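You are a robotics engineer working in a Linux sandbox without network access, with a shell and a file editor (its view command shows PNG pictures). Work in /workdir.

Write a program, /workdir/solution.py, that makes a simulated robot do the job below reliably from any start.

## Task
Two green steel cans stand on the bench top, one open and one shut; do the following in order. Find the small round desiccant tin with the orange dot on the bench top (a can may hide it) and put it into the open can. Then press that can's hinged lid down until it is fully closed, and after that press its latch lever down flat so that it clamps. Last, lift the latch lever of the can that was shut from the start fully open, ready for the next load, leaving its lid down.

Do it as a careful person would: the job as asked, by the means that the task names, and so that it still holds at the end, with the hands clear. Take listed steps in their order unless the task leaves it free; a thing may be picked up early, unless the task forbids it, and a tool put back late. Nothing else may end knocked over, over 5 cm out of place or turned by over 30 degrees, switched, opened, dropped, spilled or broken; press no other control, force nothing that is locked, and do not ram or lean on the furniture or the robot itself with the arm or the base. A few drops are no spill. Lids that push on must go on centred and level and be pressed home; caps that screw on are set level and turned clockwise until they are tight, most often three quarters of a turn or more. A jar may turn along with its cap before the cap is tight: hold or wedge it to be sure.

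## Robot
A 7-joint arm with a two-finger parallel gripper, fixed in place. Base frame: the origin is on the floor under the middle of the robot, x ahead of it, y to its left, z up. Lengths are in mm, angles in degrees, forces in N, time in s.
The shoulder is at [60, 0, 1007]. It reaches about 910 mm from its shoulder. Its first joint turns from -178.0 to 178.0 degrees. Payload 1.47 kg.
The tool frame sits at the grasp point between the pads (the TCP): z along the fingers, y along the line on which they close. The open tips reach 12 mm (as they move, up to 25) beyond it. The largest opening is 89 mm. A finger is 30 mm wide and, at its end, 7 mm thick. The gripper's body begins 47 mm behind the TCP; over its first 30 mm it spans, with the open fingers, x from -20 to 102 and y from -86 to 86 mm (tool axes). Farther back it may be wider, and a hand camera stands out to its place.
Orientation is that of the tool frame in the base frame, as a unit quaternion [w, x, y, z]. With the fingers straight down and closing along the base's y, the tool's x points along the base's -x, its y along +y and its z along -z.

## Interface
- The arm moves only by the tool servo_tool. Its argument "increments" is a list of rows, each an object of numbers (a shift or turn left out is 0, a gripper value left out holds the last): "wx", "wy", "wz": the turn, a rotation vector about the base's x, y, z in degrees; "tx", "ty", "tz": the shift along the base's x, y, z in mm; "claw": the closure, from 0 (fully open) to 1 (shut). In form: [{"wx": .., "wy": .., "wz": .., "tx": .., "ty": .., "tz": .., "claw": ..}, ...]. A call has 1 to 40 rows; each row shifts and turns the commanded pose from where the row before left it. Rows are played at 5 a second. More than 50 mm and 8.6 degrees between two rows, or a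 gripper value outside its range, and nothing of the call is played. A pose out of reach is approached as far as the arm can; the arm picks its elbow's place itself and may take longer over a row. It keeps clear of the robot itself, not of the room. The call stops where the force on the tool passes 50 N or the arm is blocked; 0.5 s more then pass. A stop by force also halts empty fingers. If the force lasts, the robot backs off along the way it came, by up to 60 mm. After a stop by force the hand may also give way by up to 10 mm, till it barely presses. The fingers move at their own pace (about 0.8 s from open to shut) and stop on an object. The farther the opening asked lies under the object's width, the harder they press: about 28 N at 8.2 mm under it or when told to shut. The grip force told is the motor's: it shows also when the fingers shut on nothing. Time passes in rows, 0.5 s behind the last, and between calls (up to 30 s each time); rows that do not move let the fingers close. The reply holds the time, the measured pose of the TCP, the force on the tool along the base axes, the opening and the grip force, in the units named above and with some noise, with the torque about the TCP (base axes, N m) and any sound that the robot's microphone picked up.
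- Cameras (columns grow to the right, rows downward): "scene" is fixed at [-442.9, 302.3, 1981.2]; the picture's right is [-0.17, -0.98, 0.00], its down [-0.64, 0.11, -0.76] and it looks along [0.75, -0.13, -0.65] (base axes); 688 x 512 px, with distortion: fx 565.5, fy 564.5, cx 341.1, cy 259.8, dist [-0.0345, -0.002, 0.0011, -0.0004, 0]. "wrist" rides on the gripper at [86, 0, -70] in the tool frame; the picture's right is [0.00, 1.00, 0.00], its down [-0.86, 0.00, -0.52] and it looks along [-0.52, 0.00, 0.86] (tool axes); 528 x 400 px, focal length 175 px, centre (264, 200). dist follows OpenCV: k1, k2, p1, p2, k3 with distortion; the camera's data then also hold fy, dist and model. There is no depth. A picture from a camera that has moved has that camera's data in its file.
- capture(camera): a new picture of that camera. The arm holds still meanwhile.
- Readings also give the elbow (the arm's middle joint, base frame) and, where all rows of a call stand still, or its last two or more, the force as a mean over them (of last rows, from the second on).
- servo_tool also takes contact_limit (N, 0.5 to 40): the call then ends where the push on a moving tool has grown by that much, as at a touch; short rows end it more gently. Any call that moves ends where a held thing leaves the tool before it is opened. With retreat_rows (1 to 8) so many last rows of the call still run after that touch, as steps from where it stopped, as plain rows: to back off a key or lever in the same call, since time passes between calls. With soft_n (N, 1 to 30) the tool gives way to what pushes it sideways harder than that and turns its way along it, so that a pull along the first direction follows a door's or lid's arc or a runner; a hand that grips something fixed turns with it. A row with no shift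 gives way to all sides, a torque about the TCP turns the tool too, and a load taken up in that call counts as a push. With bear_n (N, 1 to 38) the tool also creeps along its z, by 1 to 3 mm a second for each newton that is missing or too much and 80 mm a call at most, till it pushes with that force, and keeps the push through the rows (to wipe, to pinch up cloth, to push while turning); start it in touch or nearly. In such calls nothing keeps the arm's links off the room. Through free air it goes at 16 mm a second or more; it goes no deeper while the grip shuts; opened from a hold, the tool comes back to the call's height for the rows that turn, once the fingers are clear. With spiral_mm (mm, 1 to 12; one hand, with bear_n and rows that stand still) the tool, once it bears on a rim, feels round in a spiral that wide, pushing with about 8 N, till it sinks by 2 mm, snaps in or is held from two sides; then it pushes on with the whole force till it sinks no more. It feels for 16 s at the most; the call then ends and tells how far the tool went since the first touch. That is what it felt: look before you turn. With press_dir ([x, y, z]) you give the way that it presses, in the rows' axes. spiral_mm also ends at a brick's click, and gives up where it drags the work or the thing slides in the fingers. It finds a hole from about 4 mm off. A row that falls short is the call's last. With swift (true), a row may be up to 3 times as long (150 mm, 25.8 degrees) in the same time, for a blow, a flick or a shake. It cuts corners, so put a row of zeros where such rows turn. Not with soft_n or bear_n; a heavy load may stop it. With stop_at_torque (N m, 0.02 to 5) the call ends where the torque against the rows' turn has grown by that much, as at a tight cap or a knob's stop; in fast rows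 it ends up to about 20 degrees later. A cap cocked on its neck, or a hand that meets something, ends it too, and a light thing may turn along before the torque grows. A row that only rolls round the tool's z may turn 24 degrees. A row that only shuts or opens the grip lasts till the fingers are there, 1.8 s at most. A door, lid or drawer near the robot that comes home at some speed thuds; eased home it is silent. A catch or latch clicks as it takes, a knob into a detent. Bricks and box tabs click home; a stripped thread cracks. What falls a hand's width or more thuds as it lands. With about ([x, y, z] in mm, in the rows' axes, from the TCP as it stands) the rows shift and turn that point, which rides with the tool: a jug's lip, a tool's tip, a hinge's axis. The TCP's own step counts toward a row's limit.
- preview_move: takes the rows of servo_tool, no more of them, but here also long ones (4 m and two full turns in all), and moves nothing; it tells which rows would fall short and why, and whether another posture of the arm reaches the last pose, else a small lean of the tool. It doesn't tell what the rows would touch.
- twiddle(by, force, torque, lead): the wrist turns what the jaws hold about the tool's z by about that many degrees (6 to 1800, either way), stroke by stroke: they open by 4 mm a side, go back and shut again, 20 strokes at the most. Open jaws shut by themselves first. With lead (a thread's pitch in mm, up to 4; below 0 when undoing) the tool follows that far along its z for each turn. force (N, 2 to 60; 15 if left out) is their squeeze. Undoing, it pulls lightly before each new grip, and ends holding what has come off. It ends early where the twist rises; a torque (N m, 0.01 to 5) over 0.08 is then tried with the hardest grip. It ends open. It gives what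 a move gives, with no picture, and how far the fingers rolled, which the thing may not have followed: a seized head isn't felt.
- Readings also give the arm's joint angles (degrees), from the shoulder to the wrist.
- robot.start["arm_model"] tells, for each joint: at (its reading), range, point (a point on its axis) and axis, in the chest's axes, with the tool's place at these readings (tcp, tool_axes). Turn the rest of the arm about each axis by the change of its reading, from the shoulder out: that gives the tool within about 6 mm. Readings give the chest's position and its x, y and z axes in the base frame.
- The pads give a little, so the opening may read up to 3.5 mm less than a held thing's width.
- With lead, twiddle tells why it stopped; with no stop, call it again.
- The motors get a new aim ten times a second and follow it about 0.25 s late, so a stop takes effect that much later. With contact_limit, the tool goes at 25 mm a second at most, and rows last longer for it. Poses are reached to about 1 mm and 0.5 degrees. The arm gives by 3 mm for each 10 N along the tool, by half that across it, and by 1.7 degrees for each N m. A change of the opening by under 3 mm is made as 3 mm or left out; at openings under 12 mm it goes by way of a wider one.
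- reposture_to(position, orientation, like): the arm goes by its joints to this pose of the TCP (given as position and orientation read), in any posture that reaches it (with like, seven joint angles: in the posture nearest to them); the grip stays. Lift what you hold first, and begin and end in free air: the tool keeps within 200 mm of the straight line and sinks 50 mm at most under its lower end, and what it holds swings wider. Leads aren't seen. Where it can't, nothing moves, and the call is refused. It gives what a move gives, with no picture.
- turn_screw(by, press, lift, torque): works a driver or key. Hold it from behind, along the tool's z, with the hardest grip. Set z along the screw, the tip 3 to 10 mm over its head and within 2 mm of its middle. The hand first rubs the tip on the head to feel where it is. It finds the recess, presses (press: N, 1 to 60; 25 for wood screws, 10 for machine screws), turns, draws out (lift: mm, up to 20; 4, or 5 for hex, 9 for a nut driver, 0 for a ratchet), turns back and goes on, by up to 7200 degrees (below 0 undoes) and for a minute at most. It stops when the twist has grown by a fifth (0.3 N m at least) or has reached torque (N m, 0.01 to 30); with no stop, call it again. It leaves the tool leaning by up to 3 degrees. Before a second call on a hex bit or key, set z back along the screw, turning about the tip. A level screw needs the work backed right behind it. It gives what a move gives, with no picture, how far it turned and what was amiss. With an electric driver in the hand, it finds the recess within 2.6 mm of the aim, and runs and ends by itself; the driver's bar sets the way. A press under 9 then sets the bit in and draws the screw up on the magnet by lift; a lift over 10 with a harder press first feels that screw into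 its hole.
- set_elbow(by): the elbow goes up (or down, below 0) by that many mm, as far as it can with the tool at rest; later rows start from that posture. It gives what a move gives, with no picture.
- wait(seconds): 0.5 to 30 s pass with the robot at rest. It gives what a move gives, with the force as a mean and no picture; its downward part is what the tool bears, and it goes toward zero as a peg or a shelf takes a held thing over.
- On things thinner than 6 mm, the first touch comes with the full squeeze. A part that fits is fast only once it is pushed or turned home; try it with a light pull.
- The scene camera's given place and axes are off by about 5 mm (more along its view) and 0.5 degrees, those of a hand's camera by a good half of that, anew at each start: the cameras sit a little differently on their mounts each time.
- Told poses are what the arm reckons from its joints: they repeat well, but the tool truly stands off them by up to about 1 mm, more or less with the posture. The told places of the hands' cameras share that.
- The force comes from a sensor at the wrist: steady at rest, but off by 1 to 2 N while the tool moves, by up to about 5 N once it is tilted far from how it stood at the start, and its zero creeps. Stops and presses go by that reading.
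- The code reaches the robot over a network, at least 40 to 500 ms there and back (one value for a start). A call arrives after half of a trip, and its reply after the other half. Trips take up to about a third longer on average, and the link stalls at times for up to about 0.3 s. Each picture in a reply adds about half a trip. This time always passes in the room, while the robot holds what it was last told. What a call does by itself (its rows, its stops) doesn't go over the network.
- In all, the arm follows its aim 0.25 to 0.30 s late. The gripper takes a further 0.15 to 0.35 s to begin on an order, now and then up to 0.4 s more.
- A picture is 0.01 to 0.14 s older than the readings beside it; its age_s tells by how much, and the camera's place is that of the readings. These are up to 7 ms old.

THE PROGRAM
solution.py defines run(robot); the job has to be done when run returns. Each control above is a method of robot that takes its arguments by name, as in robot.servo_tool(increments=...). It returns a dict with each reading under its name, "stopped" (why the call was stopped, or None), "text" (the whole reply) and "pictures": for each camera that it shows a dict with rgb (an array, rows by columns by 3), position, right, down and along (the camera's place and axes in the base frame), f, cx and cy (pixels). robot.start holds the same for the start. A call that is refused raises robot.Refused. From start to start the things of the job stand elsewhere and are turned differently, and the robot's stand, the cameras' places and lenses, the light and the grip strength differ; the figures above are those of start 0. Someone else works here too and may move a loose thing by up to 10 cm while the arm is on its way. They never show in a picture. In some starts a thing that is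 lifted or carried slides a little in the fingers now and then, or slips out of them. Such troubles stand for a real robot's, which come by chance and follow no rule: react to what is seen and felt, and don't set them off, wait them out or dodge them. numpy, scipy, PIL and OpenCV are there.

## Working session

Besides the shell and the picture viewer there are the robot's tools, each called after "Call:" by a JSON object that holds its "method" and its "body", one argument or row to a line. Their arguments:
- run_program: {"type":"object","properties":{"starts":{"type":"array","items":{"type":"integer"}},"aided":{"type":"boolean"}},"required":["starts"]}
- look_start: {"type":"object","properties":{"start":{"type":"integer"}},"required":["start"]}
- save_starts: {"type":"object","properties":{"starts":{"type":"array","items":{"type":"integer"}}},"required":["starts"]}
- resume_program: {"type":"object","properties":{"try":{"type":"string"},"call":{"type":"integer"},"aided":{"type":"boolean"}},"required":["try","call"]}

Start 0 reads:
time: 0.0
position: [427.7, 66.7, 1229.7]
orientation: [0.0, 0.001, 1.0, 0.0]
ft_force: [0.0, 0.0, 0.0]
torque: [0.0, 0.0, 0.0]
opening: 88.8
grasp_force: 0.0
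joint angles: [69.9, -18.6, -43.7, 84.8, -13.5, 108.4, -156.5]
elbow: [74.1, -67.0, 1297.1]
chest position: [-0.1, 0.2, 1007.0]
chest axes: [[1.0, 0.0, 0.0], [0.0, 1.0, 0.0], [0.0, 0.0, 1.0]]
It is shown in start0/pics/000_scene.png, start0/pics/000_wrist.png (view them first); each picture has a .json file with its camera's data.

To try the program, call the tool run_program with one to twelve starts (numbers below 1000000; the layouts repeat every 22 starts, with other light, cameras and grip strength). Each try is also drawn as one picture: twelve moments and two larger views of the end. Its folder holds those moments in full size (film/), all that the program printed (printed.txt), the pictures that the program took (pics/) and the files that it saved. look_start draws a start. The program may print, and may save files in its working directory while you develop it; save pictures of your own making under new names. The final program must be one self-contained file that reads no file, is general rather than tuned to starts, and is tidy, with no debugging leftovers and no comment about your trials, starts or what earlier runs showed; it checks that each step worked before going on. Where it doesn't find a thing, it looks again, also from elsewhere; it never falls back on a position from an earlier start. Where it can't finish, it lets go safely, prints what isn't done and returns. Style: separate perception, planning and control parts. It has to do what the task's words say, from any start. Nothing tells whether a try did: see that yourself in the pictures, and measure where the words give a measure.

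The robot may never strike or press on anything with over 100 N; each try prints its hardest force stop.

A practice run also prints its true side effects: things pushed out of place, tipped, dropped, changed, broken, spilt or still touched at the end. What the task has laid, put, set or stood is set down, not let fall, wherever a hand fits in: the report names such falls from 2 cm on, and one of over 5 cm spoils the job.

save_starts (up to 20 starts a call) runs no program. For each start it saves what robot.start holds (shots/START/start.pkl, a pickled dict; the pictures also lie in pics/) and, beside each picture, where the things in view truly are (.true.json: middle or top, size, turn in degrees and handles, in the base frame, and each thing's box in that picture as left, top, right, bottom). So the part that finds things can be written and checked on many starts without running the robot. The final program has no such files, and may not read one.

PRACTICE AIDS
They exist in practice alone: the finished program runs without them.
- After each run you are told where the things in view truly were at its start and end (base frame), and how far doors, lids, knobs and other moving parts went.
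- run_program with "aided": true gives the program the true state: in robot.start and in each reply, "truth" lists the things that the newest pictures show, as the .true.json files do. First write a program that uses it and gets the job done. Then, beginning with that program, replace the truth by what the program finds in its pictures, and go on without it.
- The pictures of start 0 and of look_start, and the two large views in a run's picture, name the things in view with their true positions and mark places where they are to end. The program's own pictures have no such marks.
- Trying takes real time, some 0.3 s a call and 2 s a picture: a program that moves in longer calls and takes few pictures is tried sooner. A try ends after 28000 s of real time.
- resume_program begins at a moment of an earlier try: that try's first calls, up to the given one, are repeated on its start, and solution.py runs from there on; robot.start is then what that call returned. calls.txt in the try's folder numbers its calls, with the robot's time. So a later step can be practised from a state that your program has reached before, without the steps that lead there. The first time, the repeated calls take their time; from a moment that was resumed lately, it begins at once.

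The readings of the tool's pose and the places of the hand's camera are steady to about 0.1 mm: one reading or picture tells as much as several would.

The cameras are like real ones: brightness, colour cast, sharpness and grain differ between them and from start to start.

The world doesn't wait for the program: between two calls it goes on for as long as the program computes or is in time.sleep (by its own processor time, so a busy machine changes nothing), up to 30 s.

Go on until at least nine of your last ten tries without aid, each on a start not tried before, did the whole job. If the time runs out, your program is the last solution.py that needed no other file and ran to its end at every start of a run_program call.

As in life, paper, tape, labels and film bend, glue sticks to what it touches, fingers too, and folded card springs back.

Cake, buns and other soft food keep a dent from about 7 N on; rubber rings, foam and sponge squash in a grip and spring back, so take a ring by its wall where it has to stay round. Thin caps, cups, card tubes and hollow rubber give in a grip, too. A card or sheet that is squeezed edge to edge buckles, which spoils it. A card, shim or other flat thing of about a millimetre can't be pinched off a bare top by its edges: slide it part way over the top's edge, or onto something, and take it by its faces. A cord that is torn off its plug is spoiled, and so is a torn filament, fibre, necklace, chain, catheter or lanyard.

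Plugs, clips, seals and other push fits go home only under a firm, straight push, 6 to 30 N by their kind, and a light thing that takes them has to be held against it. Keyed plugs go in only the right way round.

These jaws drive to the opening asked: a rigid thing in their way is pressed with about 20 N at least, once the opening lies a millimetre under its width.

```bash
cd /workdir; ls -laR . | head -50; cat start0/pics/*.json; nproc; free -g; python3 -c "import numpy, scipy, cv2, PIL; print(numpy.__version__, scipy.__version__, cv2.__version__)"; pip list 2>/dev/null
```

```text
.:
total 16
drwxr-xr-x  4 agent agent 4096 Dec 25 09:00 .
drwxr-xr-x 22 root  root  4096 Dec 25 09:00 ..
drwxr-xr-x  2 agent agent 4096 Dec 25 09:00 pics
drwxr-xr-x  3 agent agent 4096 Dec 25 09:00 start0

./pics:
total 8
drwxr-xr-x 2 agent agent 4096 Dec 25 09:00 .
drwxr-xr-x 4 agent agent 4096 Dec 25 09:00 ..

./start0:
total 12
drwxr-xr-x 3 agent agent 4096 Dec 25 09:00 .
drwxr-xr-x 4 agent agent 4096 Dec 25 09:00 ..
drwxr-xr-x 2 agent agent 4096 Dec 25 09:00 pics

./start0/pics:
total 820
drwxr-xr-x 2 agent agent   4096 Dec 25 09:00 .
drwxr-xr-x 3 agent agent   4096 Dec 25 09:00 ..
-rw-r--r-- 1 agent agent    275 Jan  1  1970 000_scene.json
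-rw-r--r-- 1 agent agent 567348 Jan  1  1970 000_scene.png
-rw-r--r-- 1 agent agent    190 Jan  1  1970 000_wrist.json
-rw-r--r-- 1 agent agent 250678 Jan  1  1970 000_wrist.png
{"position": [-442.9, 302.3, 1981.2], "right": [-0.1731, -0.9849, 0.0], "down": [-0.6371, 0.112, -0.7626], "along": [0.7511, -0.132, -0.6469], "f": 565.5, "cx": 341.1, "cy": 259.8, "fy": 564.5, "dist": [-0.0345, -0.002, 0.0011, -0.0004, 0], "model": "radial", "age_s": 0.059}{"position": [341.1, 67.1, 1300.0], "right": [0.0009, 1.0, 0.0012], "down": [0.855, -0.0014, 0.5186], "along": [0.5186, 0.0005, -0.855], "f": 175.2, "cx": 264.0, "cy": 200.0, "age_s": 0.021}2
               total        used        free      shared  buff/cache   available
Mem:               3           0           3           0           0           3
Swap:              0           0           0
2.3.5 1.16.1 4.12.0
```

View /workdir/start0/pics/000_scene.png

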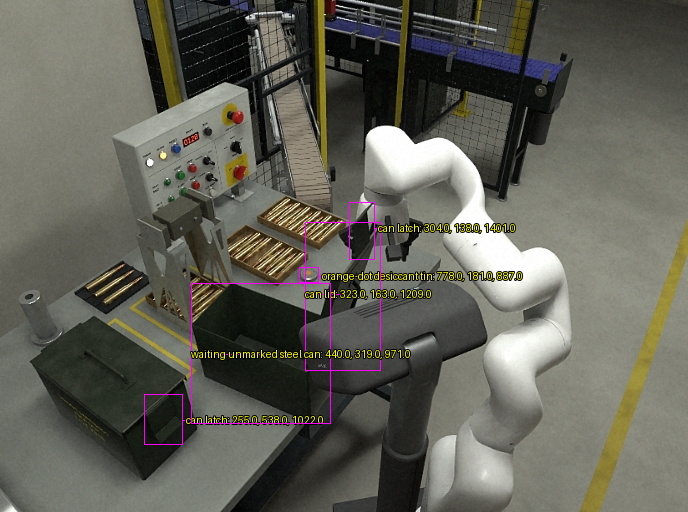

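View /workdir/start0/pics/000_wrist.png

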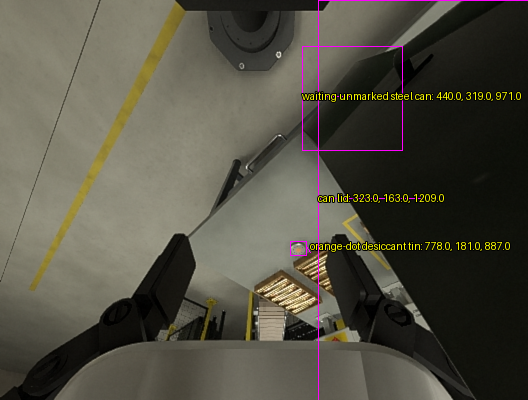

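Call:
{"method": "save_starts", "body": {
  "starts": [0,1,2,3,4,5,6,7,8,9,10,11]
}}

```text
shots/0: start.pkl, pics/000_scene.true.json, pics/000_wrist.true.json
shots/1: start.pkl, pics/000_scene.true.json, pics/000_wrist.true.json
shots/2: start.pkl, pics/000_scene.true.json, pics/000_wrist.true.json
shots/3: start.pkl, pics/000_scene.true.json, pics/000_wrist.true.json
shots/4: start.pkl, pics/000_scene.true.json, pics/000_wrist.true.json
shots/5: start.pkl, pics/000_scene.true.json, pics/000_wrist.true.json
shots/6: start.pkl, pics/000_scene.true.json, pics/000_wrist.true.json
shots/7: start.pkl, pics/000_scene.true.json, pics/000_wrist.true.json
shots/8: start.pkl, pics/000_scene.true.json, pics/000_wrist.true.json
shots/9: start.pkl, pics/000_scene.true.json, pics/000_wrist.true.json
shots/10: start.pkl, pics/000_scene.true.json, pics/000_wrist.true.json
shots/11: start.pkl, pics/000_scene.true.json, pics/000_wrist.true.json
```

Call:
{"method": "look_start", "body": {
  "start": 1
}}

```text
time: 0.0
position: [321.3, 54.4, 1229.3]
orientation: [0.0, 0.0, 1.0, 0.0]
ft_force: [0.0, 0.0, 0.0]
torque: [0.0, 0.0, 0.0]
opening: 88.9
grasp_force: 0.0
joint angles: [52.5, -34.8, -21.1, 100.0, -12.9, 112.5, -150.1]
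elbow: [-2.1, -112.1, 1276.1]
chest position: [-0.0, 0.1, 1006.9]
chest axes: [[1.0, 0.0, 0.0], [0.0, 1.0, 0.0], [0.0, 0.0, 1.0]]
pictures: runs/002_start1/pics/000_scene.png, runs/002_start1/pics/000_wrist.png
```

Call:
{"method": "save_starts", "body": {
  "starts": [12,13,14,15,16,17,18,19,20,21]
}}

```text
shots/12: start.pkl, pics/000_scene.true.json, pics/000_wrist.true.json
shots/13: start.pkl, pics/000_scene.true.json, pics/000_wrist.true.json
shots/14: start.pkl, pics/000_scene.true.json, pics/000_wrist.true.json
shots/15: start.pkl, pics/000_scene.true.json, pics/000_wrist.true.json
shots/16: start.pkl, pics/000_scene.true.json, pics/000_wrist.true.json
shots/17: start.pkl, pics/000_scene.true.json, pics/000_wrist.true.json
shots/18: start.pkl, pics/000_scene.true.json, pics/000_wrist.true.json
shots/19: start.pkl, pics/000_scene.true.json, pics/000_wrist.true.json
shots/20: start.pkl, pics/000_scene.true.json, pics/000_wrist.true.json
shots/21: start.pkl, pics/000_scene.true.json, pics/000_wrist.true.json
```

```bash
cd /workdir; ls -R shots/0 runs; cat shots/0/pics/*.true.json; echo; python3 -c "
import pickle
d=pickle.load(open('shots/0/start.pkl','rb'))
for k,v in d.items():
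    if k=='pictures':
        for c,p in v.items():
            print(c,{a:(b if a!='rgb' else b.shape) for a,b in p.items()})
    else: print(k,repr(v))
"
```

```text
runs:
002_start1

runs/002_start1:
pics

runs/002_start1/pics:
000_scene.json
000_scene.png
000_wrist.json
000_wrist.png

shots/0:
pics
start.pkl

shots/0/pics:
000_scene.json
000_scene.png
000_scene.true.json
000_wrist.json
000_wrist.png
000_wrist.true.json
{"time_s": 0.0, "things": [{"name": "orange-dot desiccant tin", "centre": [778.0, 181.0, 887.0], "size": [52.0, 52.0, 14.0], "yaw": -72.0, "tilt": 0, "foot_top_z": [880.0, 894.0], "box": [299, 267, 318, 282]}, {"name": "can lid", "centre": [323.0, 163.0, 1209.0], "handles": [[312.0, 148.0, 1208.0]], "moves": "turns", "axis": [0.8, -0.6, 0.0], "pivot": [347.0, 194.0, 1061.0], "now": 103.0, "shut_open": [0.0, 103.0], "box": [305, 222, 380, 370]}, {"name": "can latch", "centre": [304.0, 138.0, 1401.0], "handles": [[301.0, 133.0, 1435.0]], "moves": "turns", "axis": [0.8, -0.6, 0.0], "pivot": [304.0, 137.0, 1358.0], "now": 70.0, "shut_open": [0.0, 70.0], "box": [349, 202, 374, 259]}, {"name": "can latch", "centre": [255.0, 538.0, 1022.0], "handles": [[248.0, 531.0, 989.0]], "moves": "turns", "axis": [-0.71, 0.71, 0.0], "pivot": [258.0, 541.0, 1064.0], "now": -0.0, "shut_open": [0.0, 70.0], "box": [144, 394, 182, 444]}, {"name": "waiting unmarked steel can", "centre": [440.0, 319.0, 971.0], "size": [156.0, 305.0, 183.0], "yaw": -37.0, "tilt": 0, "foot_top_z": [880.0, 1063.0], "box": [191, 283, 330, 423]}]}{"time_s": 0.0, "things": [{"name": "orange-dot desiccant tin", "centre": [778.0, 181.0, 887.0], "size": [52.0, 52.0, 14.0], "yaw": -72.0, "tilt": 0, "foot_top_z": [880.0, 894.0], "box": [290, 241, 306, 255]}, {"name": "can lid", "centre": [323.0, 163.0, 1209.0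], "handles": [[312.0, 148.0, 1208.0]], "moves": "turns", "axis": [0.8, -0.6, 0.0], "pivot": [347.0, 194.0, 1061.0], "now": 103.0, "shut_open": [0.0, 103.0], "box": [318, 0, 528, 400]}, {"name": "can latch", "centre": [304.0, 138.0, 1401.0], "handles": [[301.0, 133.0, 1435.0]], "moves": "turns", "axis": [0.8, -0.6, 0.0], "pivot": [304.0, 137.0, 1358.0], "now": 70.0, "shut_open": [0.0, 70.0]}, {"name": "can latch", "centre": [255.0, 538.0, 1022.0], "handles": [[248.0, 531.0, 989.0]], "moves": "turns", "axis": [-0.71, 0.71, 0.0], "pivot": [258.0, 541.0, 1064.0], "now": -0.0, "shut_open": [0.0, 70.0]}, {"name": "waiting unmarked steel can", "centre": [440.0, 319.0, 971.0], "size": [156.0, 305.0, 183.0], "yaw": -37.0, "tilt": 0, "foot_top_z": [880.0, 1063.0], "box": [302, 46, 402, 150]}]}
stopped None
text 'time: 0.0\nposition: [427.7, 66.7, 1229.7]\norientation: [0.0, 0.001, 1.0, 0.0]\nft_force: [0.0, 0.0, 0.0]\ntorque: [0.0, 0.0, 0.0]\nopening: 88.8\ngrasp_force: 0.0\njoint angles: [69.9, -18.6, -43.7, 84.8, -13.5, 108.4, -156.5]\nelbow: [74.1, -67.0, 1297.1]\nchest position: [-0.1, 0.2, 1007.0]\nchest axes: [[1.0, 0.0, 0.0], [0.0, 1.0, 0.0], [0.0, 0.0, 1.0]]'
time 0.0
position [427.7, 66.7, 1229.7]
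orientation [0.0, 0.001, 1.0, 0.0]
ft_force [0.0, 0.0, 0.0]
torque [0.0, 0.0, 0.0]
opening 88.8
grasp_force 0.0
joint angles [69.9, -18.6, -43.7, 84.8, -13.5, 108.4, -156.5]
elbow [74.1, -67.0, 1297.1]
chest position [-0.1, 0.2, 1007.0]
chest axes [[1.0, 0.0, 0.0], [0.0, 1.0, 0.0], [0.0, 0.0, 1.0]]
scene {'position': array([-442.9,  302.3, 1981.2]), 'right': array([-0.1731, -0.9849,  0.    ]), 'down': array([-0.6371,  0.112 , -0.7626]), 'along': array([ 0.7511, -0.132 , -0.6469]), 'f': 565.5, 'cx': 341.1, 'cy': 259.8, 'fy': 564.5, 'dist': array([-0.0345, -0.002 ,  0.0011, -0.0004,  0.    ]), 'model': 'radial', 'age_s': 0.059, 'rgb': (512, 688, 3)}
wrist {'position': array([ 341.1,   67.1, 1300. ]), 'right': array([9.0e-04, 1.0e+00, 1.2e-03]), 'down': array([ 0.855 , -0.0014,  0.5186]), 'along': array([ 5.186e-01,  5.000e-04, -8.550e-01]), 'f': 175.2, 'cx': 264.0, 'cy': 200.0, 'age_s': 0.021, 'rgb': (400, 528, 3)}
arm_model {'at': [69.85, -18.64, -43.67, 84.82, -13.48, 108.37, -156.54], 'range': [[-175.0, 175.0], [-116.0, 118.0], [-175.0, 175.0], [-3.0, 181.0], [-175.0, 175.0], [-95.0, 178.0], [-175.0, 175.0]], 'point': [[60.0, 0.0, 0.0], [60.0, 0.0, 0.0], [27.7, -87.9, 277.6], [74.2, -66.6, 289.8], [357.7, 36.4, 469.4], [357.7, 36.4, 469.4], [427.6, 66.6, 372.5]], 'axis': [[0.0, 0.0, 1.0], [-0.9388, 0.3445, 0.0], [-0.1101, -0.3001, 0.9475], [-0.4537, 0.8634, 0.2207], [0.8708, 0.3768, 0.3158], [-0.397, 0.9178, -0.0004], [0.0009, -0.0001, -1.0]], 'slides': [False, False, False, False, False, False, False], 'tcp': [427.7, 66.6, 222.7], 'tool_axes': [[-1.0, 0.0011, -0.0009], [0.0011, 1.0, -0.0001], [0.0009, -0.0001, -1.0]]}
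```

View /workdir/runs/002_start1/pics/000_scene.png

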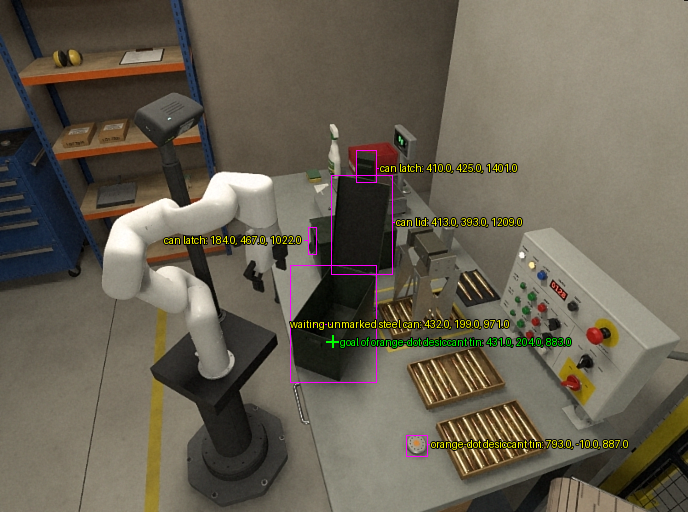

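```bash
cd /workdir; mkdir -p tmp; cat > tmp/sheet.py <<'E'
import pickle,json,numpy as np,cv2
for g in range(0,22,4):
    ims=[]
    for s in range(g,g+4):
        if s<22:
            d=pickle.load(open(f'shots/{s}/start.pkl','rb'))
            im=d['pictures']['scene']['rgb'][:,:,::-1].copy()
            im=cv2.resize(im,(688,512)) if im.shape[:2]!=(512,688) else im
            cv2.putText(im,str(s),(10,30),0,1,(0,255,255),2)
        else: im=np.zeros((512,688,3),np.uint8)
        ims.append(im)
    cv2.imwrite(f'tmp/sheet{g}.png',np.vstack([np.hstack(ims[:2]),np.hstack(ims[2:])]))
for s in range(22):
    d=pickle.load(open(f'shots/{s}/start.pkl','rb'))
    p=d['pictures']['scene'];w=d['pictures']['wrist']
    print(s,d['position'],d['orientation'],'chest',d['chest position'],'cam',p['position'],p['f'],p['rgb'].shape,w['f'],w['rgb'].shape,w.get('dist'))
    T={}
    for c in('scene','wrist'):
        for t in json.load(open(f'shots/{s}/pics/000_{c}.true.json'))['things']:
            T.setdefault((t['name'],tuple(t['centre'])),(t,[]))[1].append(c[0] if 'box' in t else '-')
    for k,(t,c) in T.items():
        print('    ',''.join(c),t['name'],t['centre'],{a:t[a] for a in t if a in('yaw','pivot','axis','now','size','foot_top_z')})
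E
python3 tmp/sheet.py
```

```text
0 [427.7, 66.7, 1229.7] [0.0, 0.001, 1.0, 0.0] chest [-0.1, 0.2, 1007.0] cam [-442.9  302.3 1981.2] 565.5 (512, 688, 3) 175.2 (400, 528, 3) None
     sw orange-dot desiccant tin [778.0, 181.0, 887.0] {'size': [52.0, 52.0, 14.0], 'yaw': -72.0, 'foot_top_z': [880.0, 894.0]}
     sw can lid [323.0, 163.0, 1209.0] {'axis': [0.8, -0.6, 0.0], 'pivot': [347.0, 194.0, 1061.0], 'now': 103.0}
     s- can latch [304.0, 138.0, 1401.0] {'axis': [0.8, -0.6, 0.0], 'pivot': [304.0, 137.0, 1358.0], 'now': 70.0}
     s- can latch [255.0, 538.0, 1022.0] {'axis': [-0.71, 0.71, 0.0], 'pivot': [258.0, 541.0, 1064.0], 'now': -0.0}
     sw waiting unmarked steel can [440.0, 319.0, 971.0] {'size': [156.0, 305.0, 183.0], 'yaw': -37.0, 'foot_top_z': [880.0, 1063.0]}
1 [321.3, 54.4, 1229.3] [0.0, 0.0, 1.0, 0.0] chest [-0.0, 0.1, 1006.9] cam [ 875.7 -548.6 1939. ] 409.8 (512, 688, 3) 175.2 (400, 528, 3) NoneTraceback (most recent call last):
  File "/workdir/tmp/sheet.py", line 20, in <module>
    T.setdefault((t['name'],tuple(t['centre'])),(t,[]))[1].append(c[0] if 'box' in t else '-')
                                  ~^^^^^^^^^^
KeyError: 'centre'
```

```bash
cd /workdir; sed -i "s/tuple(t\['centre'\])/tuple(t.get('centre',t.get('top',[0])))/; s/t\['name'\],t\['centre'\],{a:t\[a\] for a in t if a in('yaw','pivot','axis','now','size','foot_top_z')}/t['name'],t.get('centre',t),{a:t[a] for a in t if a in('yaw','pivot','axis','now')}/" tmp/sheet.py; python3 tmp/sheet.py
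```

```text
0 [427.7, 66.7, 1229.7] [0.0, 0.001, 1.0, 0.0] chest [-0.1, 0.2, 1007.0] cam [-442.9  302.3 1981.2] 565.5 (512, 688, 3) 175.2 (400, 528, 3) None
     sw orange-dot desiccant tin [778.0, 181.0, 887.0] {'yaw': -72.0}
     sw can lid [323.0, 163.0, 1209.0] {'axis': [0.8, -0.6, 0.0], 'pivot': [347.0, 194.0, 1061.0], 'now': 103.0}
     s- can latch [304.0, 138.0, 1401.0] {'axis': [0.8, -0.6, 0.0], 'pivot': [304.0, 137.0, 1358.0], 'now': 70.0}
     s- can latch [255.0, 538.0, 1022.0] {'axis': [-0.71, 0.71, 0.0], 'pivot': [258.0, 541.0, 1064.0], 'now': -0.0}
     sw waiting unmarked steel can [440.0, 319.0, 971.0] {'yaw': -37.0}
1 [321.3, 54.4, 1229.3] [0.0, 0.0, 1.0, 0.0] chest [-0.0, 0.1, 1006.9] cam [ 875.7 -548.6 1939. ] 409.8 (512, 688, 3) 175.2 (400, 528, 3) None
     sw orange-dot desiccant tin [793.0, -10.0, 887.0] {'yaw': 95.0}
     -- waiting unmarked steel can {'name': 'waiting unmarked steel can', 'top': [431.0, 204.0, 883.0], 'size': [150.0, 290.0], 'yaw': -175.0} {'yaw': -175.0}
     sw can lid [413.0, 393.0, 1209.0] {'axis': [-1.0, -0.09, 0.0], 'pivot': [417.0, 354.0, 1061.0], 'now': 103.0}
     s- can latch [410.0, 425.0, 1401.0] {'axis': [-1.0, -0.09, 0.0], 'pivot': [410.0, 425.0, 1358.0], 'now': 70.0}
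     s- can latch [184.0, 467.0, 1022.0] {'axis': [-0.71, 0.71, 0.0], 'pivot': [187.0, 470.0, 1064.0], 'now': -0.0}
     sw waiting unmarked steel can [432.0, 199.0, 971.0] {'yaw': -175.0}
2 [316.8, 72.5, 1229.4] [0.0, 0.001, 1.0, 0.0] chest [0.0, 0.1, 1007.1] cam [ 198.5 -972.7 2075.8] 663.3 (512, 688, 3) 175.2 (400, 528, 3) None
     s- orange-dot desiccant tin [668.0, -12.0, 887.0] {'yaw': 76.0}
     sw can lid [562.0, -27.0, 1209.0] {'axis': [0.74, 0.67, 0.0], 'pivot': [535.0, 3.0, 1061.0], 'now': 103.0}
     s- can latch [583.0, -50.0, 1401.0] {'axis': [0.74, 0.67, 0.0], 'pivot': [584.0, -51.0, 1358.0], 'now': 70.0}
     sw can latch [220.0, 432.0, 1022.0] {'axis': [-0.71, 0.71, 0.0], 'pivot': [223.0, 435.0, 1064.0], 'now': -0.0}
     sw waiting unmarked steel can [431.0, 118.0, 971.0] {'yaw': 42.0}
3 [326.0, -20.7, 1229.8] [0.0, 0.0, 1.0, 0.0] chest [-0.1, 0.0, 1007.0] cam [  111.8 -1314.5  2150.8] 526.1 (512, 688, 3) 175.2 (400, 528, 3) None
     sw orange-dot desiccant tin [551.0, -624.0, 887.0] {'yaw': -141.0}
     sw can lid [475.0, -286.0, 1066.0] {'axis': [-0.86, -0.51, 0.0], 'pivot': [397.0, -155.0, 1061.0], 'now': -0.0}
     sw can latch [555.0, -422.0, 1022.0] {'axis': [-0.86, -0.51, 0.0], 'pivot': [553.0, -418.0, 1064.0], 'now': 0.0}
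     sw can latch [510.0, 200.0, 1022.0] {'axis': [0.0, 1.0, 0.0], 'pivot': [515.0, 200.0, 1064.0], 'now': -0.0}
     sw waiting unmarked steel can [476.0, -289.0, 971.0] {'yaw': -150.0}
     sw can lid [668.0, 200.0, 1066.0] {'axis': [0.0, 1.0, 0.0], 'pivot': [821.0, 200.0, 1061.0], 'now': -0.0}
4 [326.1, 27.4, 1229.3] [0.0, 0.0, 1.0, 0.0] chest [0.1, 0.0, 1006.9] cam [ 214.8  770.6 2023.5] 567.5 (512, 688, 3) 175.2 (400, 528, 3) None
     s- orange-dot desiccant tin [741.0, -222.0, 887.0] {'yaw': 14.0}
     -- waiting unmarked steel can {'name': 'waiting unmarked steel can', 'top': [418.0, 132.0, 883.0], 'size': [150.0, 290.0], 'yaw': -137.0} {'yaw': -137.0}
     sw can lid [289.0, 272.0, 1209.0] {'axis': [-0.73, -0.68, 0.0], 'pivot': [315.0, 243.0, 1061.0], 'now': 103.0}
     s- can latch [267.0, 295.0, 1401.0] {'axis': [-0.73, -0.68, 0.0], 'pivot': [267.0, 296.0, 1358.0], 'now': 70.0}
     sw can latch [220.0, 432.0, 1022.0] {'axis': [-0.71, 0.71, 0.0], 'pivot': [223.0, 435.0, 1064.0], 'now': -0.0}
     sw waiting unmarked steel can [421.0, 129.0, 971.0] {'yaw': -137.0}
5 [422.9, 88.6, 1229.1] [-0.001, 0.0, 1.0, 0.0] chest [0.0, -0.2, 1007.1] cam [-128.   688.6 2056.4] 467.1 (512, 688, 3) 175.2 (400, 528, 3) None
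     sw orange-dot desiccant tin [594.0, -59.0, 887.0] {'yaw': 151.0}
     -- waiting unmarked steel can {'name': 'waiting unmarked steel can', 'top': [430.0, 192.0, 883.0], 'size': [150.0, 290.0], 'yaw': -86.0} {'yaw': -86.0}
     sw can lid [240.0, 179.0, 1209.0] {'axis': [0.07, -1.0, 0.0], 'pivot': [279.0, 182.0, 1061.0], 'now': 103.0}
     s- can latch [208.0, 177.0, 1401.0] {'axis': [0.07, -1.0, 0.0], 'pivot': [208.0, 177.0, 1358.0], 'now': 70.0}
     s- can latch [113.0, 538.0, 1022.0] {'axis': [-0.71, 0.71, 0.0], 'pivot': [117.0, 541.0, 1064.0], 'now': -0.0}
     sw waiting unmarked steel can [434.0, 193.0, 971.0] {'yaw': -86.0}
     sw metal frame [566.0, 495.0, 1045.0] {'yaw': -45.0}
     s- brass cartridge [673.0, 235.0, 893.0] {'yaw': 48.0}
6 [426.2, 76.1, 1229.6] [0.0, 0.0, 1.0, 0.001] chest [0.1, 0.0, 1006.9] cam [ 963.4  -75.  2052.4] 530.2 (512, 688, 3) 175.2 (400, 528, 3) None
     sw orange-dot desiccant tin [682.0, 153.0, 887.0] {'yaw': 87.0}
     -- waiting unmarked steel can {'name': 'waiting unmarked steel can', 'top': [470.0, 60.0, 883.0], 'size': [150.0, 290.0], 'yaw': 46.0} {'yaw': 46.0}
     sw can lid [608.0, -72.0, 1209.0] {'axis': [0.69, 0.72, 0.0], 'pivot': [579.0, -44.0, 1061.0], 'now': 103.0}
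     s- can latch [631.0, -93.0, 1401.0] {'axis': [0.69, 0.72, 0.0], 'pivot': [631.0, -94.0, 1358.0], 'now': 70.0}
     sw can latch [255.0, 396.0, 1022.0] {'axis': [-0.71, 0.71, 0.0], 'pivot': [258.0, 400.0, 1064.0], 'now': -0.0}
     sw waiting unmarked steel can [467.0, 63.0, 971.0] {'yaw': 46.0}
     sw metal frame [707.0, 354.0, 1045.0] {'yaw': -45.0}
     sw brass cartridge [631.0, 277.0, 897.0] {'yaw': 48.0}
7 [326.8, 12.4, 1229.6] [0.0, 0.0, 1.0, 0.001] chest [0.0, 0.1, 1007.1] cam [ -40.5  502.7 2099.2] 663.3 (512, 688, 3) 175.2 (400, 528, 3) None
     s- orange-dot desiccant tin [786.0, 180.0, 887.0] {'yaw': -26.0}
     sw can lid [361.0, 261.0, 1209.0] {'axis': [-0.68, -0.73, 0.0], 'pivot': [390.0, 235.0, 1061.0], 'now': 103.0}
     s- can latch [338.0, 283.0, 1401.0] {'axis': [-0.68, -0.73, 0.0], 'pivot': [338.0, 283.0, 1358.0], 'now': 70.0}
     sw can latch [326.0, 396.0, 1022.0] {'axis': [-0.71, 0.71, 0.0], 'pivot': [329.0, 400.0, 1064.0], 'now': -0.0}
     sw waiting unmarked steel can [504.0, 128.0, 971.0] {'yaw': -133.0}
8 [317.6, 70.8, 1229.3] [0.0, 0.001, 1.0, 0.0] chest [0.0, -0.1, 1007.1] cam [ 304.9  955.5 2298.4] 663.3 (512, 688, 3) 175.2 (400, 528, 3) None
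     sw orange-dot desiccant tin [598.0, -278.0, 887.0] {'yaw': -136.0}
     sw can lid [458.0, 132.0, 1209.0] {'axis': [-0.79, -0.61, 0.0], 'pivot': [482.0, 100.0, 1061.0], 'now': 103.0}
     s- can latch [439.0, 156.0, 1401.0] {'axis': [-0.79, -0.61, 0.0], 'pivot': [438.0, 157.0, 1358.0], 'now': 70.0}
     sw can latch [610.0, 450.0, 1022.0] {'axis': [0.0, 1.0, 0.0], 'pivot': [615.0, 450.0, 1064.0], 'now': -0.0}
     sw waiting unmarked steel can [578.0, -23.0, 971.0] {'yaw': -142.0}
9 [326.1, 27.3, 1229.7] [0.001, 0.0, 1.0, 0.002] chest [-0.0, -0.1, 1007.2] cam [ 743.4 -634.6 2036.8] 422.1 (512, 688, 3) 175.2 (400, 528, 3) None
     sw orange-dot desiccant tin [850.0, -98.0, 887.0] {'yaw': -4.0}
     -- waiting unmarked steel can {'name': 'waiting unmarked steel can', 'top': [444.0, 168.0, 883.0], 'size': [150.0, 290.0], 'yaw': -158.0} {'yaw': -158.0}
     sw can lid [371.0, 344.0, 1209.0] {'axis': [-0.92, -0.38, 0.0], 'pivot': [386.0, 308.0, 1061.0], 'now': 103.0}
     s- can latch [359.0, 373.0, 1401.0] {'axis': [-0.92, -0.38, 0.0], 'pivot': [359.0, 374.0, 1358.0], 'now': 70.0}
     sw can latch [255.0, 396.0, 1022.0] {'axis': [-0.71, 0.71, 0.0], 'pivot': [258.0, 400.0, 1064.0], 'now': -0.0}
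     sw waiting unmarked steel can [446.0, 164.0, 971.0] {'yaw': -158.0}
10 [325.9, 23.6, 1229.6] [0.0, 0.001, 1.0, -0.001] chest [-0.2, -0.1, 1006.9] cam [ 425.   621.7 1913.3] 552.7 (512, 688, 3) 175.2 (400, 528, 3) None
     sw orange-dot desiccant tin [526.0, -494.0, 887.0] {'yaw': -110.0}
     sw can lid [527.0, 122.0, 1209.0] {'axis': [-0.95, 0.32, 0.0], 'pivot': [514.0, 85.0, 1061.0], 'now': 103.0}
     s- can latch [537.0, 152.0, 1401.0] {'axis': [-0.95, 0.32, 0.0], 'pivot': [537.0, 153.0, 1358.0], 'now': 70.0}
     sw can latch [510.0, 200.0, 1022.0] {'axis': [0.0, 1.0, 0.0], 'pivot': [515.0, 200.0, 1064.0], 'now': -0.0}
     sw waiting unmarked steel can [464.0, -62.0, 971.0] {'yaw': 161.0}
     sw can lid [668.0, 200.0, 1066.0] {'axis': [0.0, 1.0, 0.0], 'pivot': [821.0, 200.0, 1061.0], 'now': -0.0}
11 [327.2, 3.2, 1229.5] [0.0, 0.001, 1.0, 0.0] chest [0.0, -0.2, 1007.1] cam [1010.8 -334.7 1936. ] 424.6 (512, 688, 3) 175.2 (400, 528, 3) None
     sw orange-dot desiccant tin [667.0, -129.0, 887.0] {'yaw': 36.0}
     -- waiting unmarked steel can {'name': 'waiting unmarked steel can', 'top': [410.0, 279.0, 883.0], 'size': [150.0, 290.0], 'yaw': 13.0} {'yaw': 13.0}
     sw can lid [454.0, 93.0, 1209.0] {'axis': [0.97, 0.23, 0.0], 'pivot': [445.0, 132.0, 1061.0], 'now': 103.0}
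     s- can latch [461.0, 62.0, 1401.0] {'axis': [0.97, 0.23, 0.0], 'pivot': [461.0, 62.0, 1358.0], 'now': 70.0}
     s- can latch [220.0, 502.0, 1022.0] {'axis': [-0.71, 0.71, 0.0], 'pivot': [223.0, 506.0, 1064.0], 'now': -0.0}
     sw waiting unmarked steel can [409.0, 283.0, 971.0] {'yaw': 13.0}
12 [325.5, -28.7, 1229.5] [0.0, 0.0, 1.0, 0.0] chest [0.1, -0.1, 1007.0] cam [ 602.7 -539.4 2049.4] 617.2 (512, 688, 3) 175.2 (400, 528, 3) None
     sw orange-dot desiccant tin [842.0, 32.0, 887.0] {'yaw': 40.0}
     sw can lid [608.0, 88.0, 1209.0] {'axis': [0.53, 0.85, 0.0], 'pivot': [574.0, 109.0, 1061.0], 'now': 103.0}
     s- can latch [635.0, 71.0, 1401.0] {'axis': [0.53, 0.85, 0.0], 'pivot': [635.0, 71.0, 1358.0], 'now': 70.0}
     s- can latch [255.0, 467.0, 1022.0] {'axis': [-0.71, 0.71, 0.0], 'pivot': [258.0, 470.0, 1064.0], 'now': -0.0}
     sw waiting unmarked steel can [442.0, 191.0, 971.0] {'yaw': 58.0}
13 [323.9, 39.1, 1229.2] [-0.001, -0.002, 1.0, 0.0] chest [0.0, -0.1, 1007.0] cam [ 715.1 -361.8 2079. ] 414.2 (512, 688, 3) 175.2 (400, 528, 3) None
     sw orange-dot desiccant tin [727.0, -16.0, 887.0] {'yaw': -131.0}
     -- waiting unmarked steel can {'name': 'waiting unmarked steel can', 'top': [522.0, 209.0, 883.0], 'size': [150.0, 290.0], 'yaw': -153.0} {'yaw': -153.0}
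     sw can lid [437.0, 380.0, 1209.0] {'axis': [-0.89, -0.45, 0.0], 'pivot': [454.0, 344.0, 1061.0], 'now': 103.0}
     s- can latch [422.0, 408.0, 1401.0] {'axis': [-0.89, -0.45, 0.0], 'pivot': [422.0, 408.0, 1358.0], 'now': 70.0}
     sw can latch [255.0, 467.0, 1022.0] {'axis': [-0.71, 0.71, 0.0], 'pivot': [258.0, 470.0, 1064.0], 'now': -0.0}
     sw waiting unmarked steel can [524.0, 205.0, 971.0] {'yaw': -153.0}
14 [319.1, 65.2, 1229.4] [0.0, 0.0, 1.0, 0.001] chest [0.0, -0.0, 1007.1] cam [ 742.4 -492.1 1927.3] 389.2 (512, 688, 3) 175.2 (400, 528, 3) None
     sw orange-dot desiccant tin [629.0, -66.0, 887.0] {'yaw': 66.0}
     -- waiting unmarked steel can {'name': 'waiting unmarked steel can', 'top': [370.0, 233.0, 883.0], 'size': [150.0, 290.0], 'yaw': 160.0} {'yaw': 160.0}
     sw can lid [434.0, 412.0, 1209.0] {'axis': [-0.94, 0.34, 0.0], 'pivot': [421.0, 375.0, 1061.0], 'now': 103.0}
     s- can latch [445.0, 442.0, 1401.0] {'axis': [-0.94, 0.34, 0.0], 'pivot': [445.0, 442.0, 1358.0], 'now': 70.0}
     s- can latch [184.0, 467.0, 1022.0] {'axis': [-0.71, 0.71, 0.0], 'pivot': [187.0, 470.0, 1064.0], 'now': -0.0}
     sw waiting unmarked steel can [368.0, 228.0, 971.0] {'yaw': 160.0}
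15 [326.6, 0.4, 1229.6] [0.0, 0.0, 1.0, 0.0] chest [0.1, -0.0, 1006.9] cam [ 788.3 -604.9 1970. ] 469.1 (512, 688, 3) 175.2 (400, 528, 3) None
     sw orange-dot desiccant tin [808.0, -44.0, 887.0] {'yaw': 105.0}
     sw can lid [550.0, 153.0, 1209.0] {'axis': [0.45, 0.89, 0.0], 'pivot': [515.0, 171.0, 1061.0], 'now': 103.0}
     s- can latch [578.0, 139.0, 1401.0] {'axis': [0.45, 0.89, 0.0], 'pivot': [579.0, 139.0, 1358.0], 'now': 70.0}
     s- can latch [184.0, 467.0, 1022.0] {'axis': [-0.71, 0.71, 0.0], 'pivot': [187.0, 470.0, 1064.0], 'now': -0.0}
     sw waiting unmarked steel can [376.0, 240.0, 971.0] {'yaw': 63.0}
16 [425.4, 79.7, 1229.4] [0.0, 0.0, 1.0, 0.0] chest [-0.1, -0.1, 1006.9] cam [ 260.4 -617.3 1947.2] 608.5 (512, 688, 3) 175.2 (400, 528, 3) None
     s- orange-dot desiccant tin [704.0, -74.0, 887.0] {'yaw': 116.0}
     -- waiting unmarked steel can {'name': 'waiting unmarked steel can', 'top': [580.0, 115.0, 883.0], 'size': [150.0, 290.0], 'yaw': 6.0} {'yaw': 6.0}
     sw can lid [600.0, -75.0, 1209.0] {'axis': [0.99, 0.11, 0.0], 'pivot': [596.0, -36.0, 1061.0], 'now': 103.0}
     s- can latch [604.0, -106.0, 1401.0] {'axis': [0.99, 0.11, 0.0], 'pivot': [604.0, -107.0, 1358.0], 'now': 70.0}
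     s- can latch [255.0, 467.0, 1022.0] {'axis': [-0.71, 0.71, 0.0], 'pivot': [258.0, 470.0, 1064.0], 'now': -0.0}
     sw waiting unmarked steel can [579.0, 119.0, 971.0] {'yaw': 6.0}
17 [321.9, 55.2, 1229.0] [0.0, 0.001, 1.0, -0.001] chest [0.0, -0.1, 1007.2] cam [ 722.4 -419.3 1962.2] 445.1 (512, 688, 3) 175.2 (400, 528, 3) None
     s- orange-dot desiccant tin [687.0, 117.0, 887.0] {'yaw': -163.0}
     -- waiting unmarked steel can {'name': 'waiting unmarked steel can', 'top': [464.0, 206.0, 883.0], 'size': [150.0, 290.0], 'yaw': -176.0} {'yaw': -176.0}
     sw can lid [452.0, 397.0, 1209.0] {'axis': [-1.0, -0.06, 0.0], 'pivot': [454.0, 357.0, 1061.0], 'now': 103.0}
     s- can latch [450.0, 428.0, 1401.0] {'axis': [-1.0, -0.06, 0.0], 'pivot': [449.0, 429.0, 1358.0], 'now': 70.0}
     s- can latch [220.0, 502.0, 1022.0] {'axis': [-0.71, 0.71, 0.0], 'pivot': [223.0, 506.0, 1064.0], 'now': -0.0}
     sw waiting unmarked steel can [464.0, 202.0, 971.0] {'yaw': -176.0}
18 [431.1, 44.8, 1230.3] [0.002, 0.001, 1.0, 0.0] chest [0.1, -0.1, 1006.9] cam [-449.4  475.7 2275.1] 663.3 (512, 688, 3) 175.2 (400, 528, 3) None
     sw orange-dot desiccant tin [773.0, -21.0, 887.0] {'yaw': -115.0}
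     -- waiting unmarked steel can {'name': 'waiting unmarked steel can', 'top': [440.0, 317.0, 883.0], 'size': [150.0, 290.0], 'yaw': -48.0} {'yaw': -48.0}
     sw can lid [298.0, 190.0, 1209.0] {'axis': [0.67, -0.75, 0.0], 'pivot': [327.0, 216.0, 1061.0], 'now': 103.0}
     s- can latch [274.0, 169.0, 1401.0] {'axis': [0.67, -0.75, 0.0], 'pivot': [273.0, 169.0, 1358.0], 'now': 70.0}
     s- can latch [326.0, 467.0, 1022.0] {'axis': [-0.71, 0.71, 0.0], 'pivot': [329.0, 470.0, 1064.0], 'now': -0.0}
     sw waiting unmarked steel can [443.0, 320.0, 971.0] {'yaw': -48.0}
19 [430.5, -53.2, 1229.3] [0.001, 0.0, 1.0, 0.0] chest [0.0, 0.1, 1006.9] cam [1167.3 -623.3 2254.7] 610.6 (512, 688, 3) 175.2 (400, 528, 3) None
     sw orange-dot desiccant tin [832.0, -124.0, 887.0] {'yaw': -57.0}
     sw can lid [570.0, 40.0, 1209.0] {'axis': [0.98, 0.19, 0.0], 'pivot': [562.0, 79.0, 1061.0], 'now': 103.0}
     s- can latch [575.0, 9.0, 1401.0] {'axis': [0.98, 0.19, 0.0], 'pivot': [576.0, 8.0, 1358.0], 'now': 70.0}
     s- can latch [290.0, 502.0, 1022.0] {'axis': [-0.71, 0.71, 0.0], 'pivot': [293.0, 506.0, 1064.0], 'now': -0.0}
     sw waiting unmarked steel can [533.0, 231.0, 971.0] {'yaw': 11.0}
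20 [326.8, 11.0, 1229.3] [0.0, 0.0, 1.0, 0.0] chest [-0.1, 0.0, 1006.9] cam [ 158.4  594.1 2082.2] 663.0 (512, 688, 3) 175.2 (400, 528, 3) None
     sw orange-dot desiccant tin [699.0, -141.0, 887.0] {'yaw': -68.0}
     -- waiting unmarked steel can {'name': 'waiting unmarked steel can', 'top': [501.0, 175.0, 883.0], 'size': [150.0, 290.0], 'yaw': -123.0} {'yaw': -123.0}
     sw can lid [342.0, 279.0, 1209.0] {'axis': [-0.55, -0.84, 0.0], 'pivot': [375.0, 257.0, 1061.0], 'now': 103.0}
     s- can latch [315.0, 296.0, 1401.0] {'axis': [-0.55, -0.84, 0.0], 'pivot': [315.0, 296.0, 1358.0], 'now': 70.0}
     sw can latch [326.0, 396.0, 1022.0] {'axis': [-0.71, 0.71, 0.0], 'pivot': [329.0, 400.0, 1064.0], 'now': -0.0}
     sw waiting unmarked steel can [505.0, 172.0, 971.0] {'yaw': -123.0}
21 [326.6, -18.6, 1229.6] [0.0, 0.0, 1.0, 0.0] chest [-0.1, 0.0, 1007.0] cam [ 829.7 -226.7 2024.8] 563.7 (512, 688, 3) 175.2 (400, 528, 3) None
     sw orange-dot desiccant tin [587.0, -18.0, 887.0] {'yaw': -7.0}
     sw can lid [595.0, 105.0, 1209.0] {'axis': [0.57, 0.82, 0.0], 'pivot': [563.0, 128.0, 1061.0], 'now': 103.0}
     s- can latch [621.0, 87.0, 1401.0] {'axis': [0.57, 0.82, 0.0], 'pivot': [622.0, 87.0, 1358.0], 'now': 70.0}
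     s- can latch [255.0, 467.0, 1022.0] {'axis': [-0.71, 0.71, 0.0], 'pivot': [258.0, 470.0, 1064.0], 'now': -0.0}
     sw waiting unmarked steel can [435.0, 216.0, 971.0] {'yaw': 55.0}
```

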